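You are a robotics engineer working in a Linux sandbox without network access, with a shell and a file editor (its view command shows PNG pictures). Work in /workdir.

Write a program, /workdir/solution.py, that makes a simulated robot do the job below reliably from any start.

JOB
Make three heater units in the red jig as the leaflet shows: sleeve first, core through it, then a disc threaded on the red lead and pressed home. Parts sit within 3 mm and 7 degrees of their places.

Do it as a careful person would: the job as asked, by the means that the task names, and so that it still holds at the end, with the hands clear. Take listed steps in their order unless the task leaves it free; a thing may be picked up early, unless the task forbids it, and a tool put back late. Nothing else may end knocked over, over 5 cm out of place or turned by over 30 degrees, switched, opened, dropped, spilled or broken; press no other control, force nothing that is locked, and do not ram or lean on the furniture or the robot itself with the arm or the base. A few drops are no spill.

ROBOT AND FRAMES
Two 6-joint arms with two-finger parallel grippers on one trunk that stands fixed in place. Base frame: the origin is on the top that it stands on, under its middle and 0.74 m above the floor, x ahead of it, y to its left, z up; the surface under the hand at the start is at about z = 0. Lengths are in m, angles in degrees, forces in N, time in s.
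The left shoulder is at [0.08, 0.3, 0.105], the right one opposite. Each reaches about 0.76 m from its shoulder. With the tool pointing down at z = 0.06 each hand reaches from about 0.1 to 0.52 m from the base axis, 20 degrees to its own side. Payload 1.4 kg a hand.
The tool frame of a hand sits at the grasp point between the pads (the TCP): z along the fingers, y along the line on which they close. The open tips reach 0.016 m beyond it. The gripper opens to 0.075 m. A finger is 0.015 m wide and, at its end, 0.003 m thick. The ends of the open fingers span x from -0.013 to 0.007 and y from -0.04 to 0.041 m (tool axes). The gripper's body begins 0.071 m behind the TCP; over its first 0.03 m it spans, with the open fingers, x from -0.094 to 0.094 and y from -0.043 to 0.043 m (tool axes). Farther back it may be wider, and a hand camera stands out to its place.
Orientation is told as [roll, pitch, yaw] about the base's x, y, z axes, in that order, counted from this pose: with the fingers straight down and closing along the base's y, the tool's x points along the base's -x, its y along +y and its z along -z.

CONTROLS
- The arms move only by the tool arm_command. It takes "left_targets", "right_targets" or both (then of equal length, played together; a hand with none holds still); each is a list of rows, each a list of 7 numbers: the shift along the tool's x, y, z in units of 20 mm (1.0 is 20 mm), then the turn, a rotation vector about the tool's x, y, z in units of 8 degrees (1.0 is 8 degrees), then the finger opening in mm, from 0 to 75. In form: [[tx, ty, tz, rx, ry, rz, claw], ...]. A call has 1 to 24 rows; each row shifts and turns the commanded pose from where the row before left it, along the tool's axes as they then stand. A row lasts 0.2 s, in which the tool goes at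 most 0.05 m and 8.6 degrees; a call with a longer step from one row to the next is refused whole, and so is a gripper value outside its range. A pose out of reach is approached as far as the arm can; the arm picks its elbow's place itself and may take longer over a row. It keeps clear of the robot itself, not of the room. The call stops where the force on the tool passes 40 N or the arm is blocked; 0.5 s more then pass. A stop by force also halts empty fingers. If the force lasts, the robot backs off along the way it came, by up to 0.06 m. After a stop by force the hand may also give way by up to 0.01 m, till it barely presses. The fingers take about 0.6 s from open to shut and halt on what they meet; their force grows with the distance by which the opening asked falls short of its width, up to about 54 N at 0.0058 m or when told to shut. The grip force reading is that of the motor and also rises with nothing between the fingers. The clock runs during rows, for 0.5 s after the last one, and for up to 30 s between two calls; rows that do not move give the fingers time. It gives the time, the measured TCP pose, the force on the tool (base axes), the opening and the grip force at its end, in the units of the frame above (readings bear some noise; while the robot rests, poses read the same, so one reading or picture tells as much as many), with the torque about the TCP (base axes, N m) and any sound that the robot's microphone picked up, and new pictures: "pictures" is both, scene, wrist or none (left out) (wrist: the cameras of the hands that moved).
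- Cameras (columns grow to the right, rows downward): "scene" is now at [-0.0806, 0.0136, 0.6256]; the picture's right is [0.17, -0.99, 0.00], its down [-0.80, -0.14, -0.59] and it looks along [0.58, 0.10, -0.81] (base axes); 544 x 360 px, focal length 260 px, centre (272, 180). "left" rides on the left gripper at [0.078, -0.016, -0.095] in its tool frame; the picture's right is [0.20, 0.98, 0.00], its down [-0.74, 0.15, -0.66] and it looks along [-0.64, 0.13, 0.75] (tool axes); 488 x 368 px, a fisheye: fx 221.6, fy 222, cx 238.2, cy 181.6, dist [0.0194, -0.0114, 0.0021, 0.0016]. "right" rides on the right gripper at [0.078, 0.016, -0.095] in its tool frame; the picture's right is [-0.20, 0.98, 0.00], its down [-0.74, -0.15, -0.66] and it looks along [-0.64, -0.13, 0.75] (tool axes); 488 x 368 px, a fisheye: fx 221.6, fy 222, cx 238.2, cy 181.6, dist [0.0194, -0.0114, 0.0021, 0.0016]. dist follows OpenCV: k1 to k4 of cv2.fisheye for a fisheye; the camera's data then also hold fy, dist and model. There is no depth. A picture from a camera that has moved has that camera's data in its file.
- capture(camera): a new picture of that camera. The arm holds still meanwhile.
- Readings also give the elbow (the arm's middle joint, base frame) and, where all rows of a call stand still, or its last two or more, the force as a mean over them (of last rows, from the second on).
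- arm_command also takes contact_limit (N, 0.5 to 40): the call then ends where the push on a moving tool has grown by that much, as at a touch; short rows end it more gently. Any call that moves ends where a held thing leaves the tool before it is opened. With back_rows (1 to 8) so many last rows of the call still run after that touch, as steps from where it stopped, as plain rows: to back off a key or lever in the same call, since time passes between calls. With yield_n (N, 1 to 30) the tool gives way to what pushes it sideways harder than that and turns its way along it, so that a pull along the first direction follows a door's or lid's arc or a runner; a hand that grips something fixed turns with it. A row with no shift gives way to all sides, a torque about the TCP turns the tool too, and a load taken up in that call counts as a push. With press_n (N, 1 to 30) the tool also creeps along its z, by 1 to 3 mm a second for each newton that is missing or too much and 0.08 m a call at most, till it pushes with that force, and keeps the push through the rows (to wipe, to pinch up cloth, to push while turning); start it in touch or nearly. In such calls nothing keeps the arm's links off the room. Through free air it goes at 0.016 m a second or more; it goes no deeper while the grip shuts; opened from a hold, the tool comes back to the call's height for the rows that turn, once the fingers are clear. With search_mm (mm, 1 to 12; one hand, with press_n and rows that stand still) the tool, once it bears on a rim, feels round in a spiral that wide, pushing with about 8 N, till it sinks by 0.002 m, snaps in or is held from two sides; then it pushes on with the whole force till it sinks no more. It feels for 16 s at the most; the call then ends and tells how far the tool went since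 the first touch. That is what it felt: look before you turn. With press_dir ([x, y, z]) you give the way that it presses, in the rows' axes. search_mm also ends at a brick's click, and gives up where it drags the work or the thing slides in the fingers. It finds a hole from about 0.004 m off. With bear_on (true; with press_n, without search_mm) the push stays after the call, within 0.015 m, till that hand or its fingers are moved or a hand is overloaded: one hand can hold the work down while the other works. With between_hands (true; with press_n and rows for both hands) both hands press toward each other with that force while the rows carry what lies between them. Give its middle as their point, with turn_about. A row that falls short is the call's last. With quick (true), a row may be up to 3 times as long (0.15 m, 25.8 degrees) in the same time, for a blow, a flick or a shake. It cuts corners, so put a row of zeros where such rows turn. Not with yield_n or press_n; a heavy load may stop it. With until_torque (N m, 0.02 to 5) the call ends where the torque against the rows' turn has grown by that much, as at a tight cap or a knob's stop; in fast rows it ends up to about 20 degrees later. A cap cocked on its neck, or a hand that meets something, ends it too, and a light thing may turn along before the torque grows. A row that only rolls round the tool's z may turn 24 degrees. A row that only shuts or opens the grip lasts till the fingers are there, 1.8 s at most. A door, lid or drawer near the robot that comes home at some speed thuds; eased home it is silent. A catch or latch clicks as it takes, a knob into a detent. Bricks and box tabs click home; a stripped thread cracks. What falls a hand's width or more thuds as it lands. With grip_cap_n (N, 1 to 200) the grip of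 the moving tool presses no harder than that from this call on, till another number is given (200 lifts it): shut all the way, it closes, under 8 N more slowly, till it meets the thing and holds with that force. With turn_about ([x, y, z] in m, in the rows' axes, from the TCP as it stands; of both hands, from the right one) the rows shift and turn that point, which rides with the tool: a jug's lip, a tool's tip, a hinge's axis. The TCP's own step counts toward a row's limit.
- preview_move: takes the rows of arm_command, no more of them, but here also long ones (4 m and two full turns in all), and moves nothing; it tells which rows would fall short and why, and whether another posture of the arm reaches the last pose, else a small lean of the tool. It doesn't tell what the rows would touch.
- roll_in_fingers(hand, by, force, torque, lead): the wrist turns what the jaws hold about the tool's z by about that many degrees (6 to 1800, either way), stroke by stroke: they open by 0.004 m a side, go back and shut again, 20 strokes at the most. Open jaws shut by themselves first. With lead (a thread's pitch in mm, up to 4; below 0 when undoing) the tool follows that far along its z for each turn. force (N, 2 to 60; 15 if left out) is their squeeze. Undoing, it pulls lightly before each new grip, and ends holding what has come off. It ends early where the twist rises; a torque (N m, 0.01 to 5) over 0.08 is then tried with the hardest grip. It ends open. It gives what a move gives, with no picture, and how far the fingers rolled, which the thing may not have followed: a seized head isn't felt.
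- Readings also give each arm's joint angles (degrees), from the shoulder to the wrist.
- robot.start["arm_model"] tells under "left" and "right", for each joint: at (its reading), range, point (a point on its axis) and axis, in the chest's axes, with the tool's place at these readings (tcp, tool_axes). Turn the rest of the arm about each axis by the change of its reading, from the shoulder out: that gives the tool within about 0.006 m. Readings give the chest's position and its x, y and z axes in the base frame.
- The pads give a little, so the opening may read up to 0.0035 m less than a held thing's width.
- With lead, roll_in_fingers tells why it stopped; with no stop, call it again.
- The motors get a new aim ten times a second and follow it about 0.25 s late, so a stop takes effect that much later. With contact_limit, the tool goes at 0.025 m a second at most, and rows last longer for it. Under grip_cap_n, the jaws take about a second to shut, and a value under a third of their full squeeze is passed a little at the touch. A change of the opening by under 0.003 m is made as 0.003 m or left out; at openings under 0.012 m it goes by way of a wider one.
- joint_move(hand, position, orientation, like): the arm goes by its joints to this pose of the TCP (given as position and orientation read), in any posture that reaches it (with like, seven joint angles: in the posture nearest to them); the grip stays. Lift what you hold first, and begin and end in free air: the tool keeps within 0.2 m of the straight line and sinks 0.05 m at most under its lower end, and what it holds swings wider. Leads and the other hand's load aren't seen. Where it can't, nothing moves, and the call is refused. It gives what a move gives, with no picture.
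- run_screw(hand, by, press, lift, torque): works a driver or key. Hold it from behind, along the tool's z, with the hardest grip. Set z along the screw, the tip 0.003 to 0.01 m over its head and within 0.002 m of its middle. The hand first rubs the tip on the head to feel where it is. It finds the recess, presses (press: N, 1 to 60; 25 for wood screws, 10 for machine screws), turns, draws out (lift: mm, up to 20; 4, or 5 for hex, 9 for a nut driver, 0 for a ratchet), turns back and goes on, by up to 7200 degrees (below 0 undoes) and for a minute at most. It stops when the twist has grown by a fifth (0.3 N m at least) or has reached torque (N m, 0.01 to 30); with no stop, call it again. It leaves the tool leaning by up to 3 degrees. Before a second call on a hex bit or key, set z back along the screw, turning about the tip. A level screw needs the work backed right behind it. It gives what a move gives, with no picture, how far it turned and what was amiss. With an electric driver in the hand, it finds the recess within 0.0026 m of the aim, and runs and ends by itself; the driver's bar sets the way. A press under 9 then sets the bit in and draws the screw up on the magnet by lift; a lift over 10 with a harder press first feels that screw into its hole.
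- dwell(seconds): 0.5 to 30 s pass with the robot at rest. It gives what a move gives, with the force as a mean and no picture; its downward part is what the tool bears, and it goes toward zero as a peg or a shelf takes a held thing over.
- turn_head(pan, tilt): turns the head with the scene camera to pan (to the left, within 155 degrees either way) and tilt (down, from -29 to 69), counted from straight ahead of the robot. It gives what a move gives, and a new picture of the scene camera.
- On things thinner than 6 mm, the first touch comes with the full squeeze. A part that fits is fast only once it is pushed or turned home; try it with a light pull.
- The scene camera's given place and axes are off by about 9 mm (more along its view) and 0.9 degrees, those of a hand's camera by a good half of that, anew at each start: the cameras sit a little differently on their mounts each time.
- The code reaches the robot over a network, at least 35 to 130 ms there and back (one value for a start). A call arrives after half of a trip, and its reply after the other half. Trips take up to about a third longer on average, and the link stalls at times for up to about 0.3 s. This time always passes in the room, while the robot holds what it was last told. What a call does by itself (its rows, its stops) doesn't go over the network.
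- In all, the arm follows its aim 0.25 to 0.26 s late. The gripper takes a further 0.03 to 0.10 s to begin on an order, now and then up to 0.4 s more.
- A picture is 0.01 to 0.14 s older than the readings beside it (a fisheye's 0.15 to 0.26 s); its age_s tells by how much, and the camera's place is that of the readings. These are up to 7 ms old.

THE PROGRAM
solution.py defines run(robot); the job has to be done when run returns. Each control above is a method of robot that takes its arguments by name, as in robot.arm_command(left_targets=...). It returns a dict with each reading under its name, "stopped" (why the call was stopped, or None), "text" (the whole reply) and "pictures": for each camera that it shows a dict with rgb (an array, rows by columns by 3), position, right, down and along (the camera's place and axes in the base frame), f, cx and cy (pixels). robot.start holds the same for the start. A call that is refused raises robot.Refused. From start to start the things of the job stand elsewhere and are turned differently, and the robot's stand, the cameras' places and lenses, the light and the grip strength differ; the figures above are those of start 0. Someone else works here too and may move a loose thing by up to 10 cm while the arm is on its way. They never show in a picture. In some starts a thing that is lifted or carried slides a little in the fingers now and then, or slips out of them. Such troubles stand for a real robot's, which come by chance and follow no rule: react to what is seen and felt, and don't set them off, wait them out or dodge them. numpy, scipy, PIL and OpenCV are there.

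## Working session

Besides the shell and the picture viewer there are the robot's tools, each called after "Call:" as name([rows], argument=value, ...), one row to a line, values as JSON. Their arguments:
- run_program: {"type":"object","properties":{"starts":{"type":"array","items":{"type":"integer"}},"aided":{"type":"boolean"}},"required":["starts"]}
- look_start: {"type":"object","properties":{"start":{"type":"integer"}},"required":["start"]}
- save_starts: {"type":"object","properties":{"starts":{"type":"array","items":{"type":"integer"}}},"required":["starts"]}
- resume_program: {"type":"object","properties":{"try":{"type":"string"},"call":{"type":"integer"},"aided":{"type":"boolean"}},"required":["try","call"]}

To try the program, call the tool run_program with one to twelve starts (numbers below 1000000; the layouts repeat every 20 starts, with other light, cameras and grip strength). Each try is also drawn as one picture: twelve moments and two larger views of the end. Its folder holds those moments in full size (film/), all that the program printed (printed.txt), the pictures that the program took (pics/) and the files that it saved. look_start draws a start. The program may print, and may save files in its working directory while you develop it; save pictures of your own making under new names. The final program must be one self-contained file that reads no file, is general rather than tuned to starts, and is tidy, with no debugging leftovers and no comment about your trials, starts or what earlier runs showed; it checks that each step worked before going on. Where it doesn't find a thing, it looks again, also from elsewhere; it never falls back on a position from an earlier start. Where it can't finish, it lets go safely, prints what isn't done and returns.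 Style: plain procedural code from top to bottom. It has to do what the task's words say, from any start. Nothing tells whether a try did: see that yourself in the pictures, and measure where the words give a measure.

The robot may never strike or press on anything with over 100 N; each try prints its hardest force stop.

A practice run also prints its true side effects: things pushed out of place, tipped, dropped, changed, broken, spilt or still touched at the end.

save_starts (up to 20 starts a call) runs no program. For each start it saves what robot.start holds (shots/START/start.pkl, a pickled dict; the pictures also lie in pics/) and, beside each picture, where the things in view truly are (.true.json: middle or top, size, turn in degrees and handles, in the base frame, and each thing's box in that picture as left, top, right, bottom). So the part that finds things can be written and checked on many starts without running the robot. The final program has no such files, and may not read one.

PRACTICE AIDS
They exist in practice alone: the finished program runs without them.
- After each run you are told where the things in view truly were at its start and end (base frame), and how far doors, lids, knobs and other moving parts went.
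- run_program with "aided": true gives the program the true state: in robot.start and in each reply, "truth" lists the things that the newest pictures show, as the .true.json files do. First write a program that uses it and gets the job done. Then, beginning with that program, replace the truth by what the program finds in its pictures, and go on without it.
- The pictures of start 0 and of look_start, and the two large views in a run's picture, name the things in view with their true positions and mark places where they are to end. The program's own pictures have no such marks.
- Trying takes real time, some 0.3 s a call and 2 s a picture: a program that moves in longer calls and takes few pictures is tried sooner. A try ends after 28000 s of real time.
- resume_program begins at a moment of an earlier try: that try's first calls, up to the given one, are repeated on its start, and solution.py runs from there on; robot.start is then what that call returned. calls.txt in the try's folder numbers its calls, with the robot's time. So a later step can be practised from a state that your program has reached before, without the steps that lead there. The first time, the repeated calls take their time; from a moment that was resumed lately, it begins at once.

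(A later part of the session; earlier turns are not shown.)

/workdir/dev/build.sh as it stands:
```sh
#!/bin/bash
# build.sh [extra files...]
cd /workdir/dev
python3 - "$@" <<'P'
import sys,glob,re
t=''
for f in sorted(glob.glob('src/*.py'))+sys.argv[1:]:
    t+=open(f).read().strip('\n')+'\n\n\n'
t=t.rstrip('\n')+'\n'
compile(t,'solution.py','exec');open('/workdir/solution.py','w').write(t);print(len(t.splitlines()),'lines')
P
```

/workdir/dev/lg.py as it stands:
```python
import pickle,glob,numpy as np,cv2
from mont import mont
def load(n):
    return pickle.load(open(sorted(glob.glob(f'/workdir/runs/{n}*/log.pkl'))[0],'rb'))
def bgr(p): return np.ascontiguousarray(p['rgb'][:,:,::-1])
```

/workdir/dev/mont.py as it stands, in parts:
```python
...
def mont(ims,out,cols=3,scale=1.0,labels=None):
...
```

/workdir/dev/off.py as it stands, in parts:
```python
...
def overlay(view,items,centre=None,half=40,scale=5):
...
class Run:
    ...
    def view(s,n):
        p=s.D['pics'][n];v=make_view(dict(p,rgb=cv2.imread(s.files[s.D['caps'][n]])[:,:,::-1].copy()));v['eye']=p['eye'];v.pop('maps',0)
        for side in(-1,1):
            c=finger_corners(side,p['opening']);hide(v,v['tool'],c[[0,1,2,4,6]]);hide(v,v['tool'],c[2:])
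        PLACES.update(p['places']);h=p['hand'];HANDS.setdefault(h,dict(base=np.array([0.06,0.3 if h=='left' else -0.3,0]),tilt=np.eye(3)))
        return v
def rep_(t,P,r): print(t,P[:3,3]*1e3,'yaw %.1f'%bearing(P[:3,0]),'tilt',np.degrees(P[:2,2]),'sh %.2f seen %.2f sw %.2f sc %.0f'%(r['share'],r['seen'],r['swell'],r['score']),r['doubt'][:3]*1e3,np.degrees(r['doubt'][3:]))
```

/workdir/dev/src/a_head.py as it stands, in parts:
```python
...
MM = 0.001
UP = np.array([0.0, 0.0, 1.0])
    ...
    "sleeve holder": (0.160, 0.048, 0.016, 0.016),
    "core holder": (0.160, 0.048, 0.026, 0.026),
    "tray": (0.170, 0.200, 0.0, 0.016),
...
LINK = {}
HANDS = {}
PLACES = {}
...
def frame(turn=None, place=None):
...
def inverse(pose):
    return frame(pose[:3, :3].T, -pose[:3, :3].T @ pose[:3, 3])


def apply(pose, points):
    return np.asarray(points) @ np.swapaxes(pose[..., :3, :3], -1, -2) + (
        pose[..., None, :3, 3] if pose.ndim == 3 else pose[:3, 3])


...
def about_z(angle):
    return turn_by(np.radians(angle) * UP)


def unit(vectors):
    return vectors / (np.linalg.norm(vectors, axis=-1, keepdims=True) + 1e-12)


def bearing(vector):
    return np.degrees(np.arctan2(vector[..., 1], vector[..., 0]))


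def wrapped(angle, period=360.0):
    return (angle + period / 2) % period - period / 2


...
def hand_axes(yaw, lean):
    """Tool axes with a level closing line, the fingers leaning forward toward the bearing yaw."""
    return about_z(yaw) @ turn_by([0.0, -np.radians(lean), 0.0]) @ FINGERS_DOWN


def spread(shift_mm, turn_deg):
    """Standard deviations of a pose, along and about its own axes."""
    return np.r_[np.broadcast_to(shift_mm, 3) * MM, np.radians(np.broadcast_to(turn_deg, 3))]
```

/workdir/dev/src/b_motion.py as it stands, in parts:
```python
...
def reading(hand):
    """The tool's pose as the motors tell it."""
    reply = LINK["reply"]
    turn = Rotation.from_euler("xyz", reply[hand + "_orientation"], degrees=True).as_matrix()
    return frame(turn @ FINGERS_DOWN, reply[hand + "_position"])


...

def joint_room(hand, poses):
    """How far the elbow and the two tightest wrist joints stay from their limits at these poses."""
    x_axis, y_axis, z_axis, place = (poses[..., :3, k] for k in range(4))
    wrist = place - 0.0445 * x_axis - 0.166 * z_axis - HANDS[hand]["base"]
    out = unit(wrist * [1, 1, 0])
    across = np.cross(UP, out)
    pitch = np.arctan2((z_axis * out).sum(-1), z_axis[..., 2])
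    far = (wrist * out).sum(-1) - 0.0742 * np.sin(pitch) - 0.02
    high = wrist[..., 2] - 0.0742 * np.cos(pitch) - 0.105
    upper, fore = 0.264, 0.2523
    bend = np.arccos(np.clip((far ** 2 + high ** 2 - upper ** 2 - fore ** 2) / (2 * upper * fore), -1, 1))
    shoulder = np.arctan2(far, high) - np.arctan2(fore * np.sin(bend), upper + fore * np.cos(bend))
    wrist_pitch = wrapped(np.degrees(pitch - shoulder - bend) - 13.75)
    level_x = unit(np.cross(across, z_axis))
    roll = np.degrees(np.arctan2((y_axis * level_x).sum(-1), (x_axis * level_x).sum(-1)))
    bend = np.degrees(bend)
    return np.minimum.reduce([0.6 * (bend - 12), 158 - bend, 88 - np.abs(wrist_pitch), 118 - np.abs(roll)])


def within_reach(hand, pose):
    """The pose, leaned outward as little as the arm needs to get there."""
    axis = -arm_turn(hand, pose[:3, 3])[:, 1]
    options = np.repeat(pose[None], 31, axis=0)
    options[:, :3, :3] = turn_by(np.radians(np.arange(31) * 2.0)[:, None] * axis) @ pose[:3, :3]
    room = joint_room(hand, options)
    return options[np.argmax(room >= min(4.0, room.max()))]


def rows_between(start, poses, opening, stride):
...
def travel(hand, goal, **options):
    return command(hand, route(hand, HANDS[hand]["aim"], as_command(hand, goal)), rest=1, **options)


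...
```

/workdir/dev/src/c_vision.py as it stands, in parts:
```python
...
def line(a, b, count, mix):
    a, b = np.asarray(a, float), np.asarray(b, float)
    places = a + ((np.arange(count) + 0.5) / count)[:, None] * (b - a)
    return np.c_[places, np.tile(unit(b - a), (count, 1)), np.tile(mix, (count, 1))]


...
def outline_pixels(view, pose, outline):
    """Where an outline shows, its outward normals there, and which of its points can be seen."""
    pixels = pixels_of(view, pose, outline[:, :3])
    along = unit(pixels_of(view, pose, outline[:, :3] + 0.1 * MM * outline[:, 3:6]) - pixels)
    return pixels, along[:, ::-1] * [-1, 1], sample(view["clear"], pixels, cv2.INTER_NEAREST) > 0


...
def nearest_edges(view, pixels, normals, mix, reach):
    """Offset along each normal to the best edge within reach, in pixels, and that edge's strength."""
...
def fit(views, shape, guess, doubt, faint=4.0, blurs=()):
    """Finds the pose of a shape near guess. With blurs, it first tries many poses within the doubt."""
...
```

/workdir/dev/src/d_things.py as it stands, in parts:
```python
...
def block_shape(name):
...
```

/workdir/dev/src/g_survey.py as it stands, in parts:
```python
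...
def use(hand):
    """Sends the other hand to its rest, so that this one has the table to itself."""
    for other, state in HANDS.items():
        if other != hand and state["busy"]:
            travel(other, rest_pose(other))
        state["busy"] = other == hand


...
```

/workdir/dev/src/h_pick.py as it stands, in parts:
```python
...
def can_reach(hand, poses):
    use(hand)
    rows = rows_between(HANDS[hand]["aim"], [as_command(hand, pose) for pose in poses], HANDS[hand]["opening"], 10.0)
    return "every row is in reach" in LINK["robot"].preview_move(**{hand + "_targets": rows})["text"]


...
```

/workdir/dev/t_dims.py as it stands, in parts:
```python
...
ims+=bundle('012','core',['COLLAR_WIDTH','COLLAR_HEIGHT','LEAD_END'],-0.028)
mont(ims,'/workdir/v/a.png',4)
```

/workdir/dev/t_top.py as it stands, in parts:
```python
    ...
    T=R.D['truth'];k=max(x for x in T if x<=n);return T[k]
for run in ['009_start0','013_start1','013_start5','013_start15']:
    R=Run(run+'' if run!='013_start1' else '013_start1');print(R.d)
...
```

View /workdir/v/b.png

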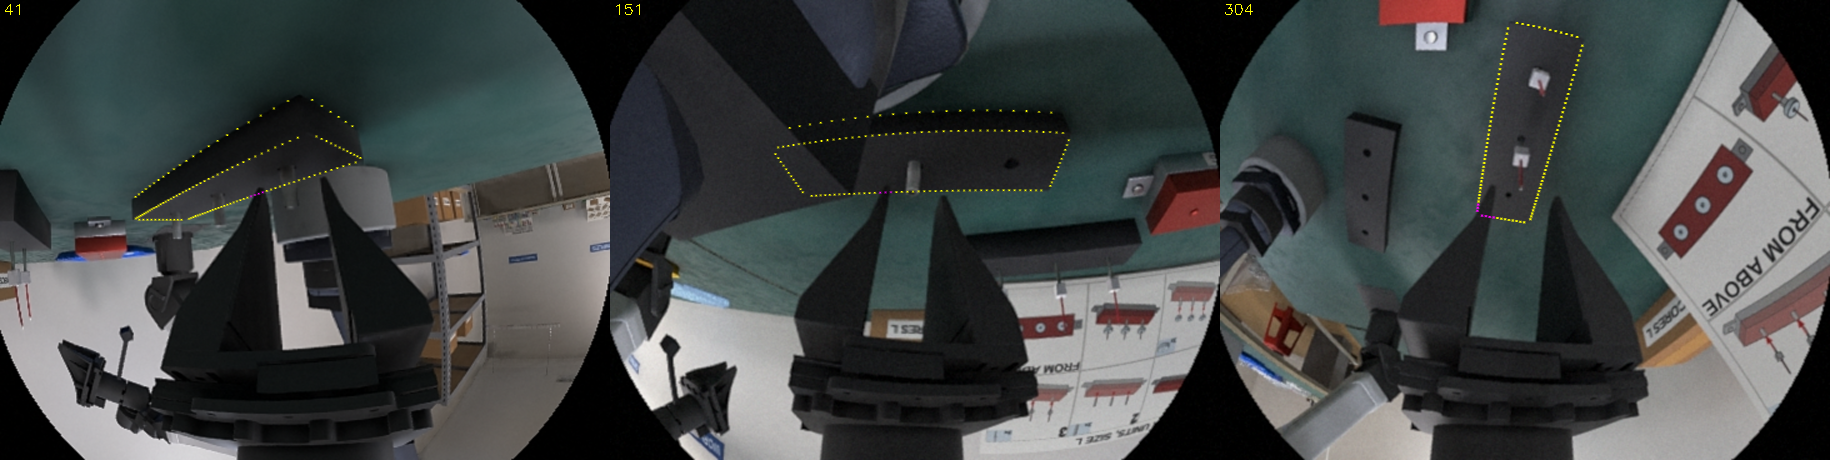

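```bash
cd /workdir/dev; cat > x3.py <<'E'
def run(robot):
    import pickle
    LINK.update(robot=robot, reply=robot.start, heard="")
    for hand, side in (("left", 1), ("right", -1)):
        HANDS[hand] = {"base": np.array([0.06, 0.3 * side, 0.0]), "aim": reading(hand), "busy": False, "opening": 0.03, "tilt": np.eye(3)}
    def park(hand, b):
        s = np.sign(HANDS[hand]["base"][1])
        travel(hand, frame(hand_axes(s * b, 15), HANDS[hand]["base"] + about_z(s * b) @ [0.25, 0, 0.15]))
    park("left", 45); park("right", 30)
    rng = np.random.default_rng(int(robot.start["left_position"][0] * 1e5))
    out = []
    for k in range(520):
        mode = k % 4
        hand = "right" if mode == 3 else "left"
        base = HANDS[hand]["base"]
        z = rng.uniform(0.035, 0.13); lean = rng.uniform(0, 35)
        if mode < 2:
            b = rng.uniform(-60, 5); place = base + about_z(b) @ [rng.uniform(0.09, 0.2), 0, z]; yaw = b + rng.uniform(-100, 100)
        else:
            place = np.array([rng.uniform(0.08, 0.19), rng.uniform(-0.1, 0.1), z]); yaw = bearing(place) + rng.uniform(-70, 70)
        pose = frame(hand_axes(yaw, lean), place)
        if joint_room(hand, pose) < 4: continue
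        via = within_reach(hand, frame(pose[:3, :3], base + unit((place - base) * [1, 1, 0]) * max(0.22, np.linalg.norm((place - base)[:2])) + 0.15 * UP))
        rows = rows_between(HANDS[hand]["aim"], [via, pose], 0.03, 10.0)
        out.append((hand, mode, pose, robot.preview_move(**{hand + "_targets": rows})["text"]))
    pickle.dump(out, open("probe.pkl", "wb")); print(len(out))
E
./build.sh x3.py; cat > t_304.py <<'E'
exec(open('off.py').read())
R=Run('013_start15');v=R.view(304)
sh=block_shape('core holder')
P,r=fit([v],sh,PLACES['core holder'],spread((8,8,7),(2,2,3)),3.0,(6,4,2,1.5));rep_('a',P,r)
o=sh(v,apply(inverse(P),v['eye'][:3,3]));px,n,seen=outline_pixels(v,P,o);off,st=nearest_edges(v,px,n,o[:,6:],3)
print(len(o));print(off[::3].round(1));print(st[::3].round(1));print(o[::3,6:].sum(1))
cv2.imwrite('/workdir/v/a.png',overlay(v,[(sh,P,(0,255,255))],(300,120),110,4))
E
python3 t_304.py
```

```text
1114 lines
a [251.01  72.6   25.78] yaw -91.3 tilt [-0.41 -1.73] sh 0.17 seen 0.94 sw 0.22 sc 16 [0.52 0.18 1.28] [1.78 0.65 0.17]
112
[-0.1  0.2 -0.7 -0.4 -0.4  0.9 -0.8  0.   0.3  0.7  1.3  0.5 -0.3  0.2  0.1  0.1 -0.6 -0.3  1.4  0.3 -0.   0.4  1.2 -0.6  0.3  1.  -0.2  0.1 -0.   0.4  0.6  0.2  0.5  1.  -0.1 -0.1  0.4  0.1]
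[2.8 2.5 2.  2.2 1.8 1.7 2.  1.7 2.2 2.5 2.  3.  2.3 2.5 2.9 2.1 1.3 2.  1.2 1.7 2.  2.3 2.6 2.  2.1 1.9 1.8 1.9 1.6 2.5 2.3 2.9 2.7 3.1 1.2 2.8 3.  2.7]
[0. 0. 0. 0. 0. 0. 0. 0. 0. 0. 0. 0. 0. 0. 0. 0. 0. 0. 0. 0. 0. 0. 0. 0. 0. 0. 0. 0. 0. 0. 0. 0. 0. 0. 0. 0. 0. 0.]
```

Call:
run_program(starts=[5,8,15], aided=true)

```text
start 5: the program ran to its end; ended at 56 s after 442 calls; force stops 0; side effects: none; picture: runs/014_start5/film.png
truly, at the start (base frame, m): large core middle [0.365, 0.132, 0.047], turned -107.0 degrees; large core middle [0.354, 0.081, 0.047], turned -98.0 degrees; large core middle [0.347, 0.029, 0.047], turned -89.0 degrees; leaflet middle [0.52, 0.219, 0.133], turned -89.0 degrees; small carton middle [0.557, -0.17, 0.04], turned -93.0 degrees; core holder middle [0.355, 0.08, 0.013], turned -100.0 degrees; shallow disc tray middle [0.102, 0.504, 0.008], turned -91.0 degrees; small carton middle [0.547, 0.65, 0.05], turned -86.0 degrees; sleeve holder middle [0.103, 0.012, 0.008], turned -102.0 degrees
truly, at the end (base frame, m): large core middle [0.365, 0.132, 0.047], turned -107.0 degrees; large core middle [0.354, 0.081, 0.047], turned -98.0 degrees; large core middle [0.347, 0.029, 0.047], turned -89.0 degrees; shallow disc tray middle [0.102, 0.504, 0.008], turned -91.0 degrees; yellow tray middle [0.127, -0.685, 0.013], turned -90.0 degrees; small carton middle [0.547, 0.65, 0.05], turned -86.0 degrees; small carton middle [0.557, -0.17, 0.04], turned -93.0 degrees; leaflet middle [0.52, 0.219, 0.133], turned -89.0 degrees; packet middle [0.177, -0.835, 0.015], turned -76.0 degrees
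440

start 8: the program ran to its end; ended at 47 s after 447 calls; force stops 0; side effects: none; picture: runs/014_start8/film.png
truly, at the start (base frame, m): large core middle [0.369, 0.117, 0.047], turned -98.0 degrees; large core middle [0.366, 0.066, 0.047], turned -89.0 degrees; large core middle [0.367, 0.014, 0.047], turned -80.0 degrees; large disc middle [0.237, 0.537, 0.008], turned -120.0 degrees; large disc middle [0.242, 0.467, 0.008], turned -120.0 degrees; large disc middle [0.312, 0.482, 0.008], turned -120.0 degrees; leaflet middle [0.526, 0.214, 0.133], turned -85.0 degrees; core holder middle [0.367, 0.065, 0.013], turned -91.0 degrees; small carton middle [0.607, -0.17, 0.04], turned -93.0 degrees; shallow disc tray middle [0.262, 0.49, 0.008], turned -118.0 degrees; sleeve holder middle [0.16, 0.015, 0.008], turned -74.0 degrees; small carton middle [0.597, 0.65, 0.05], turned -86.0 degrees
truly, at the end (base frame, m): large core middle [0.369, 0.117, 0.047], turned -98.0 degrees; large core middle [0.366, 0.066, 0.047], turned -89.0 degrees; large disc middle [0.237, 0.537, 0.008], turned -120.0 degrees; large disc middle [0.242, 0.467, 0.008], turned -120.0 degrees; large disc middle [0.312, 0.482, 0.008], turned -120.0 degrees; shallow disc tray middle [0.262, 0.49, 0.008], turned -118.0 degrees; yellow tray middle [0.177, -0.685, 0.013], turned -90.0 degrees; leaflet middle [0.526, 0.214, 0.133], turned -85.0 degrees; small carton middle [0.597, 0.65, 0.05], turned -86.0 degrees; small carton middle [0.607, -0.17, 0.04], turned -93.0 degrees; packet middle [0.227, -0.835, 0.015], turned -76.0 degrees; core holder middle [0.367, 0.065, 0.013], turned -91.0 degrees
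444

start 15: the program ran to its end; ended at 67 s after 450 calls; force stops 0; side effects: none; picture: runs/014_start15/film.png
truly, at the start (base frame, m): large core middle [0.255, 0.12, 0.047], turned -101.0 degrees; large core middle [0.247, 0.017, 0.047], turned -83.0 degrees; leaflet middle [0.482, 0.179, 0.133], turned -99.0 degrees; small carton middle [0.557, -0.17, 0.04], turned -93.0 degrees; core holder middle [0.25, 0.068, 0.013], turned -94.0 degrees; shallow disc tray middle [0.171, 0.529, 0.008], turned -64.0 degrees; small carton middle [0.547, 0.65, 0.05], turned -86.0 degrees; sleeve holder middle [0.107, -0.012, 0.008], turned -104.0 degrees
truly, at the end (base frame, m): large core middle [0.255, 0.12, 0.047], turned -101.0 degrees; large core middle [0.247, 0.017, 0.047], turned -83.0 degrees; shallow disc tray middle [0.171, 0.529, 0.008], turned -64.0 degrees; yellow tray middle [0.127, -0.685, 0.013], turned -90.0 degrees; small carton middle [0.547, 0.65, 0.05], turned -86.0 degrees; leaflet middle [0.482, 0.179, 0.133], turned -99.0 degrees; small carton middle [0.557, -0.17, 0.04], turned -93.0 degrees; core holder middle [0.25, 0.068, 0.013], turned -94.0 degrees; packet middle [0.177, -0.835, 0.015], turned -76.0 degrees
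447
```

View /workdir/v/a.png

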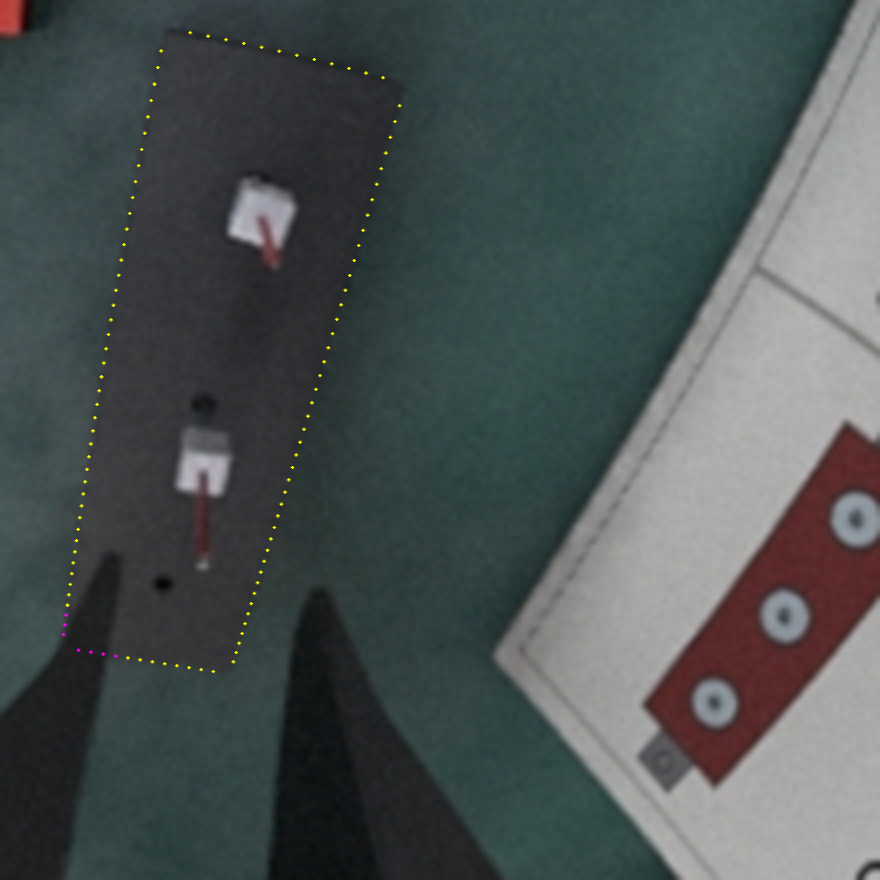

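```bash
cd /workdir/dev; cat > t_probe.py <<'E'
exec(open('off.py').read())
import re,collections
for h in('left','right'):HANDS[h]=dict(base=np.array([0.06,0.3 if h=='left' else -0.3,0]))
D=[x for s in(5,8,15) for x in pickle.load(open(f'/workdir/runs/014_start{s}/probe.pkl','rb'))]
print(collections.Counter(re.sub(r'[\d.]+','#',x[3])[:150] for x in D).most_common(12))
import matplotlib;matplotlib.use('Agg');import matplotlib.pyplot as plt
fig,ax=plt.subplots(2,3,figsize=(18,11))
for hand,mode,pose,t in D:
    ok='every row' in t;m=re.search(r'short by ([\d.]+) m',t);s=float(m.group(1)) if m else 0
    c='g' if ok else ('b' if 'row 1' in t else 'orange' if s<0.01 else 'r')
    cam=apply(pose,[0.078,-0.016 if hand=='left' else 0.016,-0.095]);b=HANDS[hand]['base']
    if mode<2:
        wr=apply(pose,[-0.0445,0,-0.166]);q=about_z(-bearing(wr-b))@(cam-b)
        ax[0,0].plot(q[0],q[1],'.',c=c);ax[0,1].plot(np.hypot(*q[:2]),q[2],'.',c=c)
        if abs(q[1])<0.05: ax[0,2].plot(q[0],q[2],'.',c=c)
    else:
        ax[1,0].plot(cam[0],cam[1],'.',c=c);ax[1,1].plot(np.hypot(*cam[:2]),cam[2],'.',c=c)
        if abs(cam[1])<0.04: ax[1,2].plot(cam[0],cam[2],'.',c=c)
for a in ax.ravel():a.set_aspect('equal');a.grid()
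plt.tight_layout();plt.savefig('/workdir/v/a.png',dpi=85)
E
python3 t_probe.py | cut -c1-2000
```

```text
[('every row is in reach', 1095), ("left hand would fall short: row # (row #: the arm would meet the robot's body; short by # m and # degrees; no clear posture reaches the last pose from", 189), ("right hand would fall short: row # (row #: the arm would meet the robot's body; short by # m and # degrees; no clear posture reaches the last pose fro", 13), ("right hand would fall short: row #, # (row #: the arm would meet the robot's body; short by # m and # degrees; no clear posture reaches the last pose ", 11), ('left hand would fall short: row #, # (row #: joint # at its end (# is at the shoulder); short by # m and # degrees; another posture of the arm reaches', 9), ("left hand would fall short: row #, # (row #: the arm would meet the robot's body; short by # m and # degrees; no clear posture reaches the last pose f", 7), ("left hand would fall short: row #, # (row #: the arm would meet the robot's body; short by # m and # degrees; another posture of the arm reaches the l", 5), ("right hand would fall short: row #, # (row #: the arm would meet the robot's body; short by # m and # degrees; another posture of the arm reaches the ", 1), ('left hand would fall short: row # (row #: joint # at its end (# is at the shoulder); short by # m and # degrees; another posture of the arm reaches th', 1)]Traceback (most recent call last):
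  File "/workdir/dev/t_probe.py", line 6, in <module>
    import matplotlib;matplotlib.use('Agg');import matplotlib.pyplot as plt
    ^^^^^^^^^^^^^^^^^
ModuleNotFoundError: No module named 'matplotlib'
```

View /workdir/v/a.png

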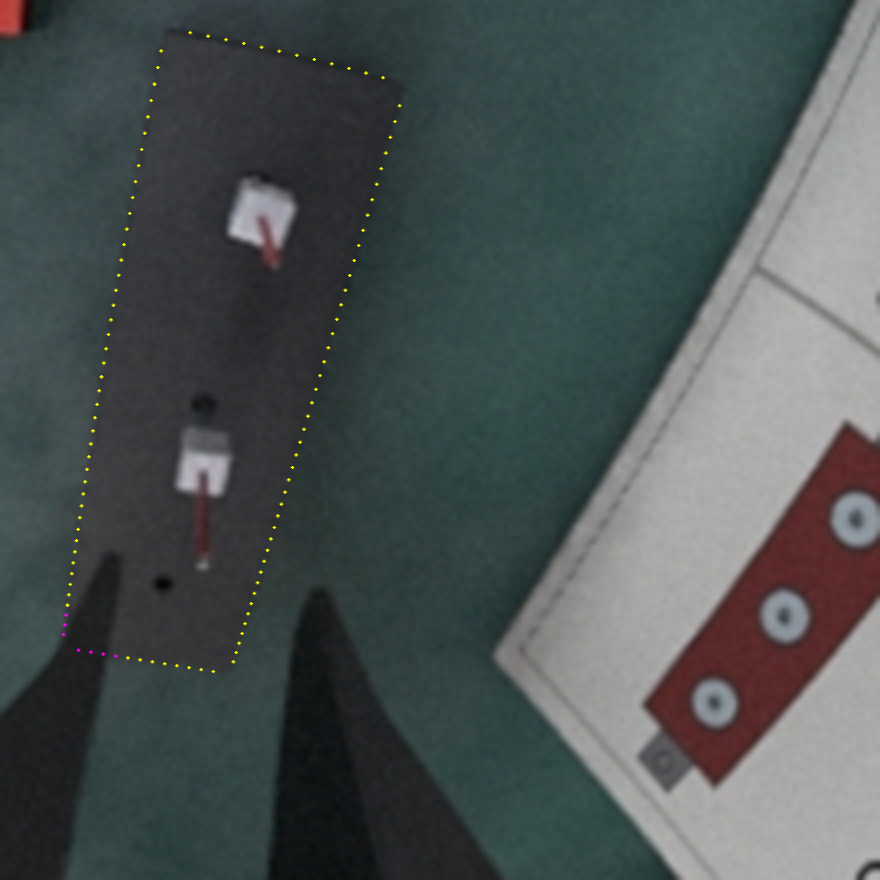

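```bash
cd /workdir/dev; cat > t_probe.py <<'E'
exec(open('off.py').read())
import re,collections
for h in('left','right'):HANDS[h]=dict(base=np.array([0.06,0.3 if h=='left' else -0.3,0]))
D=[x for s in(5,8,15) for x in pickle.load(open(f'/workdir/runs/014_start{s}/probe.pkl','rb'))]
ims=[np.full((420,420,3),255,np.uint8) for _ in range(6)]
def P(k,x,y,c,o=(-0.08,-0.14)):
    cv2.circle(ims[k],(int((x-o[0])*1500),int(420-(y-o[1])*1500)),3,c,-1)
for k in range(6):
    o=(-0.08,-0.14) if k%3==0 else (-0.08,0.0)
    for g in np.arange(-0.2,0.3,0.02):
        col=(0,0,0) if abs(g)<1e-6 else (160,160,160) if abs(abs(g)-0.1)<1e-6 or abs(g-0.2)<1e-6 else (225,225,225)
        x=int((g-o[0])*1500);y=int(420-(g-o[1])*1500);cv2.line(ims[k],(x,0),(x,420),col);cv2.line(ims[k],(0,y),(420,y),col)
for hand,mode,pose,t in D:
    ok='every row' in t;m=re.search(r'short by ([\d.]+) m',t);s=float(m.group(1)) if m else 0
    if 'row 1' in t or 'at its end' in t: continue
    c=(0,170,0) if ok else (0,160,255) if s<0.01 else (0,0,255)
    cam=apply(pose,[0.078,-0.016 if hand=='left' else 0.016,-0.095]);b=HANDS[hand]['base']
    if mode<2:
        wr=apply(pose,[-0.0445,0,-0.166]);q=about_z(-bearing(wr-b))@(cam-b)
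        P(0,q[0],q[1],c);P(1,np.hypot(*q[:2]),q[2],c,(-0.08,0))
        if abs(q[1])<0.05: P(2,q[0],q[2],c,(-0.08,0))
    else:
        P(3,cam[0],cam[1],c);P(4,np.hypot(*cam[:2]),cam[2],c,(-0.08,0))
        if abs(cam[1])<0.04: P(5,cam[0],cam[2],c,(-0.08,0))
mont(ims,'/workdir/v/a.png',3,1,['base xy','base r z','base x z','pole xy','pole r z','pole x z'])
E
python3 t_probe.py
```

```text
(no output)
```

View /workdir/v/a.png

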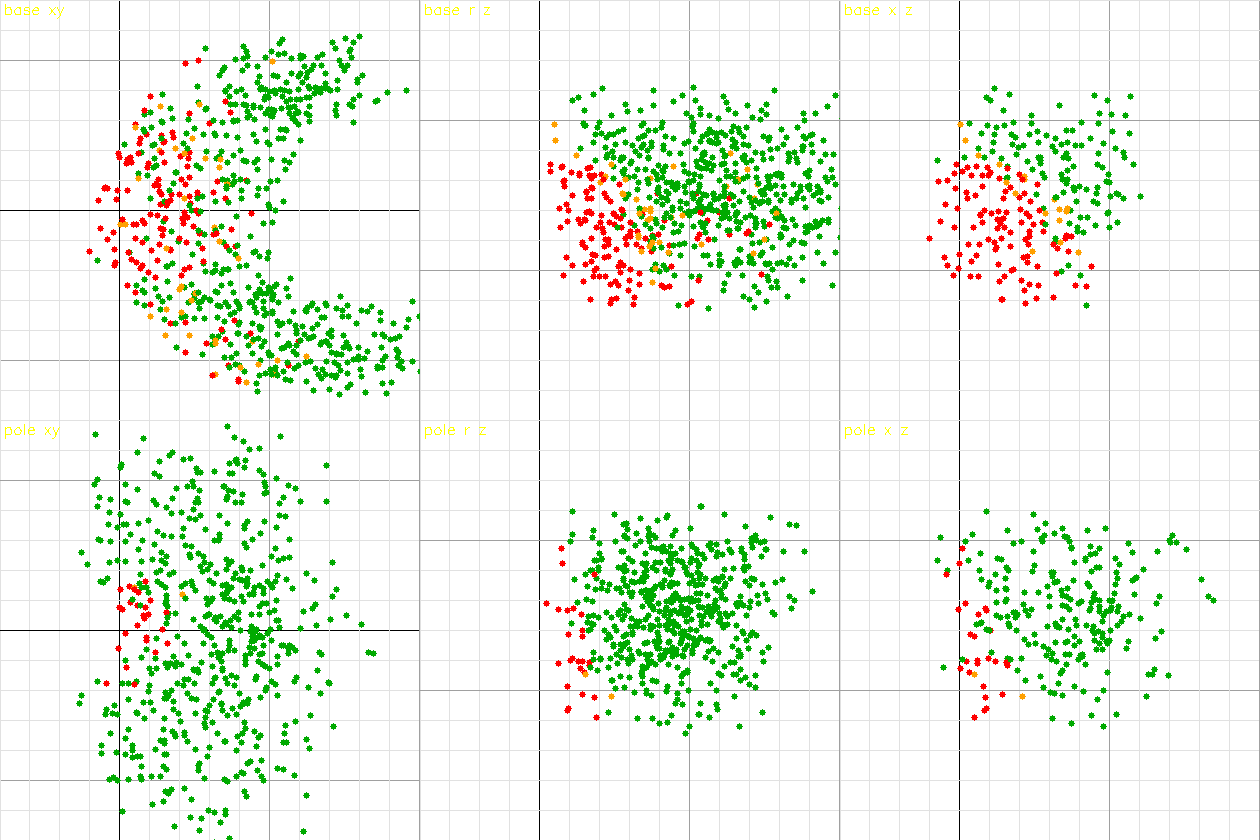

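```bash
cd /workdir/dev; python3 - <<'E'
import re
s=open('src/b_motion.py').read()
a=s.index('def joint_room');b=s.index('def within_reach')
s=s[:a]+'''def arm_shape(hand, poses):
    """For these tool poses: how far the tightest joint stays from its limit, the shoulder and the elbow."""
    x_axis, y_axis, z_axis, place = (poses[..., :3, k] for k in range(4))
    wrist = place - 0.0445 * x_axis - 0.166 * z_axis - HANDS[hand]["base"]
    out = unit(wrist * [1, 1, 0])
    pitch = np.arctan2((z_axis * out).sum(-1), z_axis[..., 2])
    far = (wrist * out).sum(-1) - 0.0742 * np.sin(pitch) - 0.02
    high = wrist[..., 2] - 0.0742 * np.cos(pitch) - 0.105
    upper, fore = 0.264, 0.2523
    bend = np.arccos(np.clip((far ** 2 + high ** 2 - upper ** 2 - fore ** 2) / (2 * upper * fore), -1, 1))
    lift = np.arctan2(far, high) - np.arctan2(fore * np.sin(bend), upper + fore * np.cos(bend))
    wrist_pitch = wrapped(np.degrees(pitch - lift - bend) - 13.75)
    level_x = unit(np.cross(np.cross(UP, out), z_axis))
    roll = np.degrees(np.arctan2((y_axis * level_x).sum(-1), (x_axis * level_x).sum(-1)))
    bend = np.degrees(bend)
    room = np.minimum.reduce([0.6 * (bend - 12), 158 - bend, 88 - np.abs(wrist_pitch), 118 - np.abs(roll)])
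    shoulder = HANDS[hand]["base"] + 0.02 * out + 0.105 * UP
    return room, shoulder, shoulder + upper * (np.sin(lift)[..., None] * out + np.cos(lift)[..., None] * UP)


'''+s[b:]
s=s.replace("room = joint_room(hand, options)","room = arm_shape(hand, options)[0]")
open('src/b_motion.py','w').write(s)
E
cat > t_probe2.py <<'E'
exec(open('off.py').read())
import re
from scipy.optimize import minimize
for h in('left','right'):HANDS[h]=dict(base=np.array([0.06,0.3 if h=='left' else -0.3,0]))
D=[x for s in(5,8,15) for x in pickle.load(open(f'/workdir/runs/014_start{s}/probe.pkl','rb')) if x[1]<2 and 'row 1' not in x[3] and 'at its end' not in x[3]]
poses=np.array([d[2] for d in D]);ok=np.array(['every row' in d[3] for d in D])
room,sh,el=arm_shape('left',poses);b=HANDS['left']['base']
def dist(p,a,c):
    a,c=np.asarray(a)[...,None,:],np.asarray(c)[...,None,:]
    t=np.clip(((p-a)*(c-a)).sum(-1)/((c-a)**2).sum(-1),0,1);return np.linalg.norm(p-a-t[...,None]*(c-a),axis=-1)
B=np.array([[78,-16,-95],[-44.5,35,-88],[-44.5,-35,-88],[-15,0,-25],[-44.5,0,-166],[20,-8,-125]])*MM
def clear(x):
    p=apply(poses,B);r=x[[0,1,1,2,3,4]]
    d=np.stack([dist(p,sh*[1,1,0],sh)-0.04,dist(p,sh,el)-x[5]],-1)-r[:,None]
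    return d
def loss(x):
    c=clear(x).min((1,2));return np.logaddexp(0,-np.where(ok,1,-1)*c/0.003).sum()
r=minimize(loss,[0.02,0.03,0.03,0.04,0.01,0.03],method='Powell');print(r.x*1e3,r.fun)
d=clear(r.x);c=d.min((1,2))
print('refused',np.percentile(c[~ok],[50,80,90,95,98,100])*1e3,'ok',np.percentile(c[ok],[0,2,5,10])*1e3)
import collections;print(collections.Counter(np.unravel_index(x.argmin(),x.shape) for x in d[~ok]))
for k in np.argsort(-np.where(ok,-1,c))[:8]:print(c[k]*1e3,(poses[k,:3,3]-b)*1e3,D[k][3][60:130])
E
python3 t_probe2.py | cut -c1-400
```

```text
[   22.98 -4149.48    45.5     93.7     38.74    29.24] 74.55202388866715
refused [-11.71  -3.71  -0.45   3.1    4.73   9.02] ok [-6.58 -1.32  2.22  6.36]
Counter({(np.int64(0), np.int64(0)): 87, (np.int64(0), np.int64(1)): 35, (np.int64(3), np.int64(0)): 35, (np.int64(5), np.int64(0)): 13, (np.int64(4), np.int64(0)): 4})
9.015002865039888 [ 71.45 -83.76  50.6 ]  the robot's body; short by 0.006 m and 0.0 degrees; no clear posture 
6.472311542346544 [108.97 -60.06  68.39]  the robot's body; short by 0.004 m and 0.0 degrees; no clear posture 
5.0188439639981475 [ 95.34 -46.81  62.89]  the robot's body; short by 0.006 m and 0.0 degrees; no clear posture 
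4.729652844559583 [ 162.65 -115.61   48.74]  the robot's body; short by 0.017 m and 0.0 degrees; no clear posture 
4.719594827016775 [183.04 -20.57  58.24]  the robot's body; short by 0.005 m and 0.0 degrees; no clear posture 
4.475788185495828 [ 70.56 -82.47  40.21]  the robot's body; short by 0.005 m and 0.0 degrees; no clear posture 
4.279974788348552 [180.9  -66.3   38.19]  the robot's body; short by 0.023 m and 0.0 degrees; no clear posture 
3.7449465660832697 [ 97.18 -32.27  52.64]  the robot's body; short by 0.007 m and 0.0 degrees; no clear posture 
```

```bash
cd /workdir/dev; cat >> t_probe2.py <<'E'
print('---- free')
B0=np.array([[78,-16,-95,23],[20,-8,-125,30],[-15,0,-25,45],[-44.5,0,-90,55],[-44.5,0,-166,60]])*MM
def clear2(B,ru):
    p=apply(poses,B[:,:3]);return np.stack([dist(p,sh*[1,1,0],sh)-0.04,dist(p,sh,el)-ru],-1)-B[:,3,None]
def mk(x):
    B=B0.copy();B[1:,[0,2,3]]+=x[:12].reshape(4,3)*MM;B[0,3]+=x[12]*MM;return B
def loss(x):
    c=clear2(mk(x),0.03).min((1,2));return np.logaddexp(0,-np.where(ok,1,-1)*c/0.003).sum()+((x/15)**2).sum()
r=minimize(loss,np.zeros(13),method='Powell');print(mk(r.x)*1e3,r.fun)
d=clear2(mk(r.x),0.03);c=d.min((1,2))
print('refused',np.percentile(c[~ok],[50,80,90,95,98,100])*1e3,'ok',np.percentile(c[ok],[0,2,5,10])*1e3)
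print(collections.Counter(tuple(map(int,np.unravel_index(x.argmin(),x.shape))) for x in d[~ok]))
E
python3 t_probe2.py | sed -n '/free/,$p' | cut -c1-300
```

```text
---- free
[[  78.    -16.    -95.     22.71]
 [  19.51   -8.   -125.03   36.  ]
 [ -19.26    0.    -54.14   49.  ]
 [ -44.52    0.    -89.86   54.9 ]
 [ -44.5     0.   -166.     60.  ]] 64.13630636338118
refused [-12.39  -3.56  -0.77   0.91   3.65   5.98] ok [-6.31  0.2   2.62  6.82]
Counter({(0, 0): 88, (2, 0): 44, (0, 1): 36, (1, 0): 6})
```

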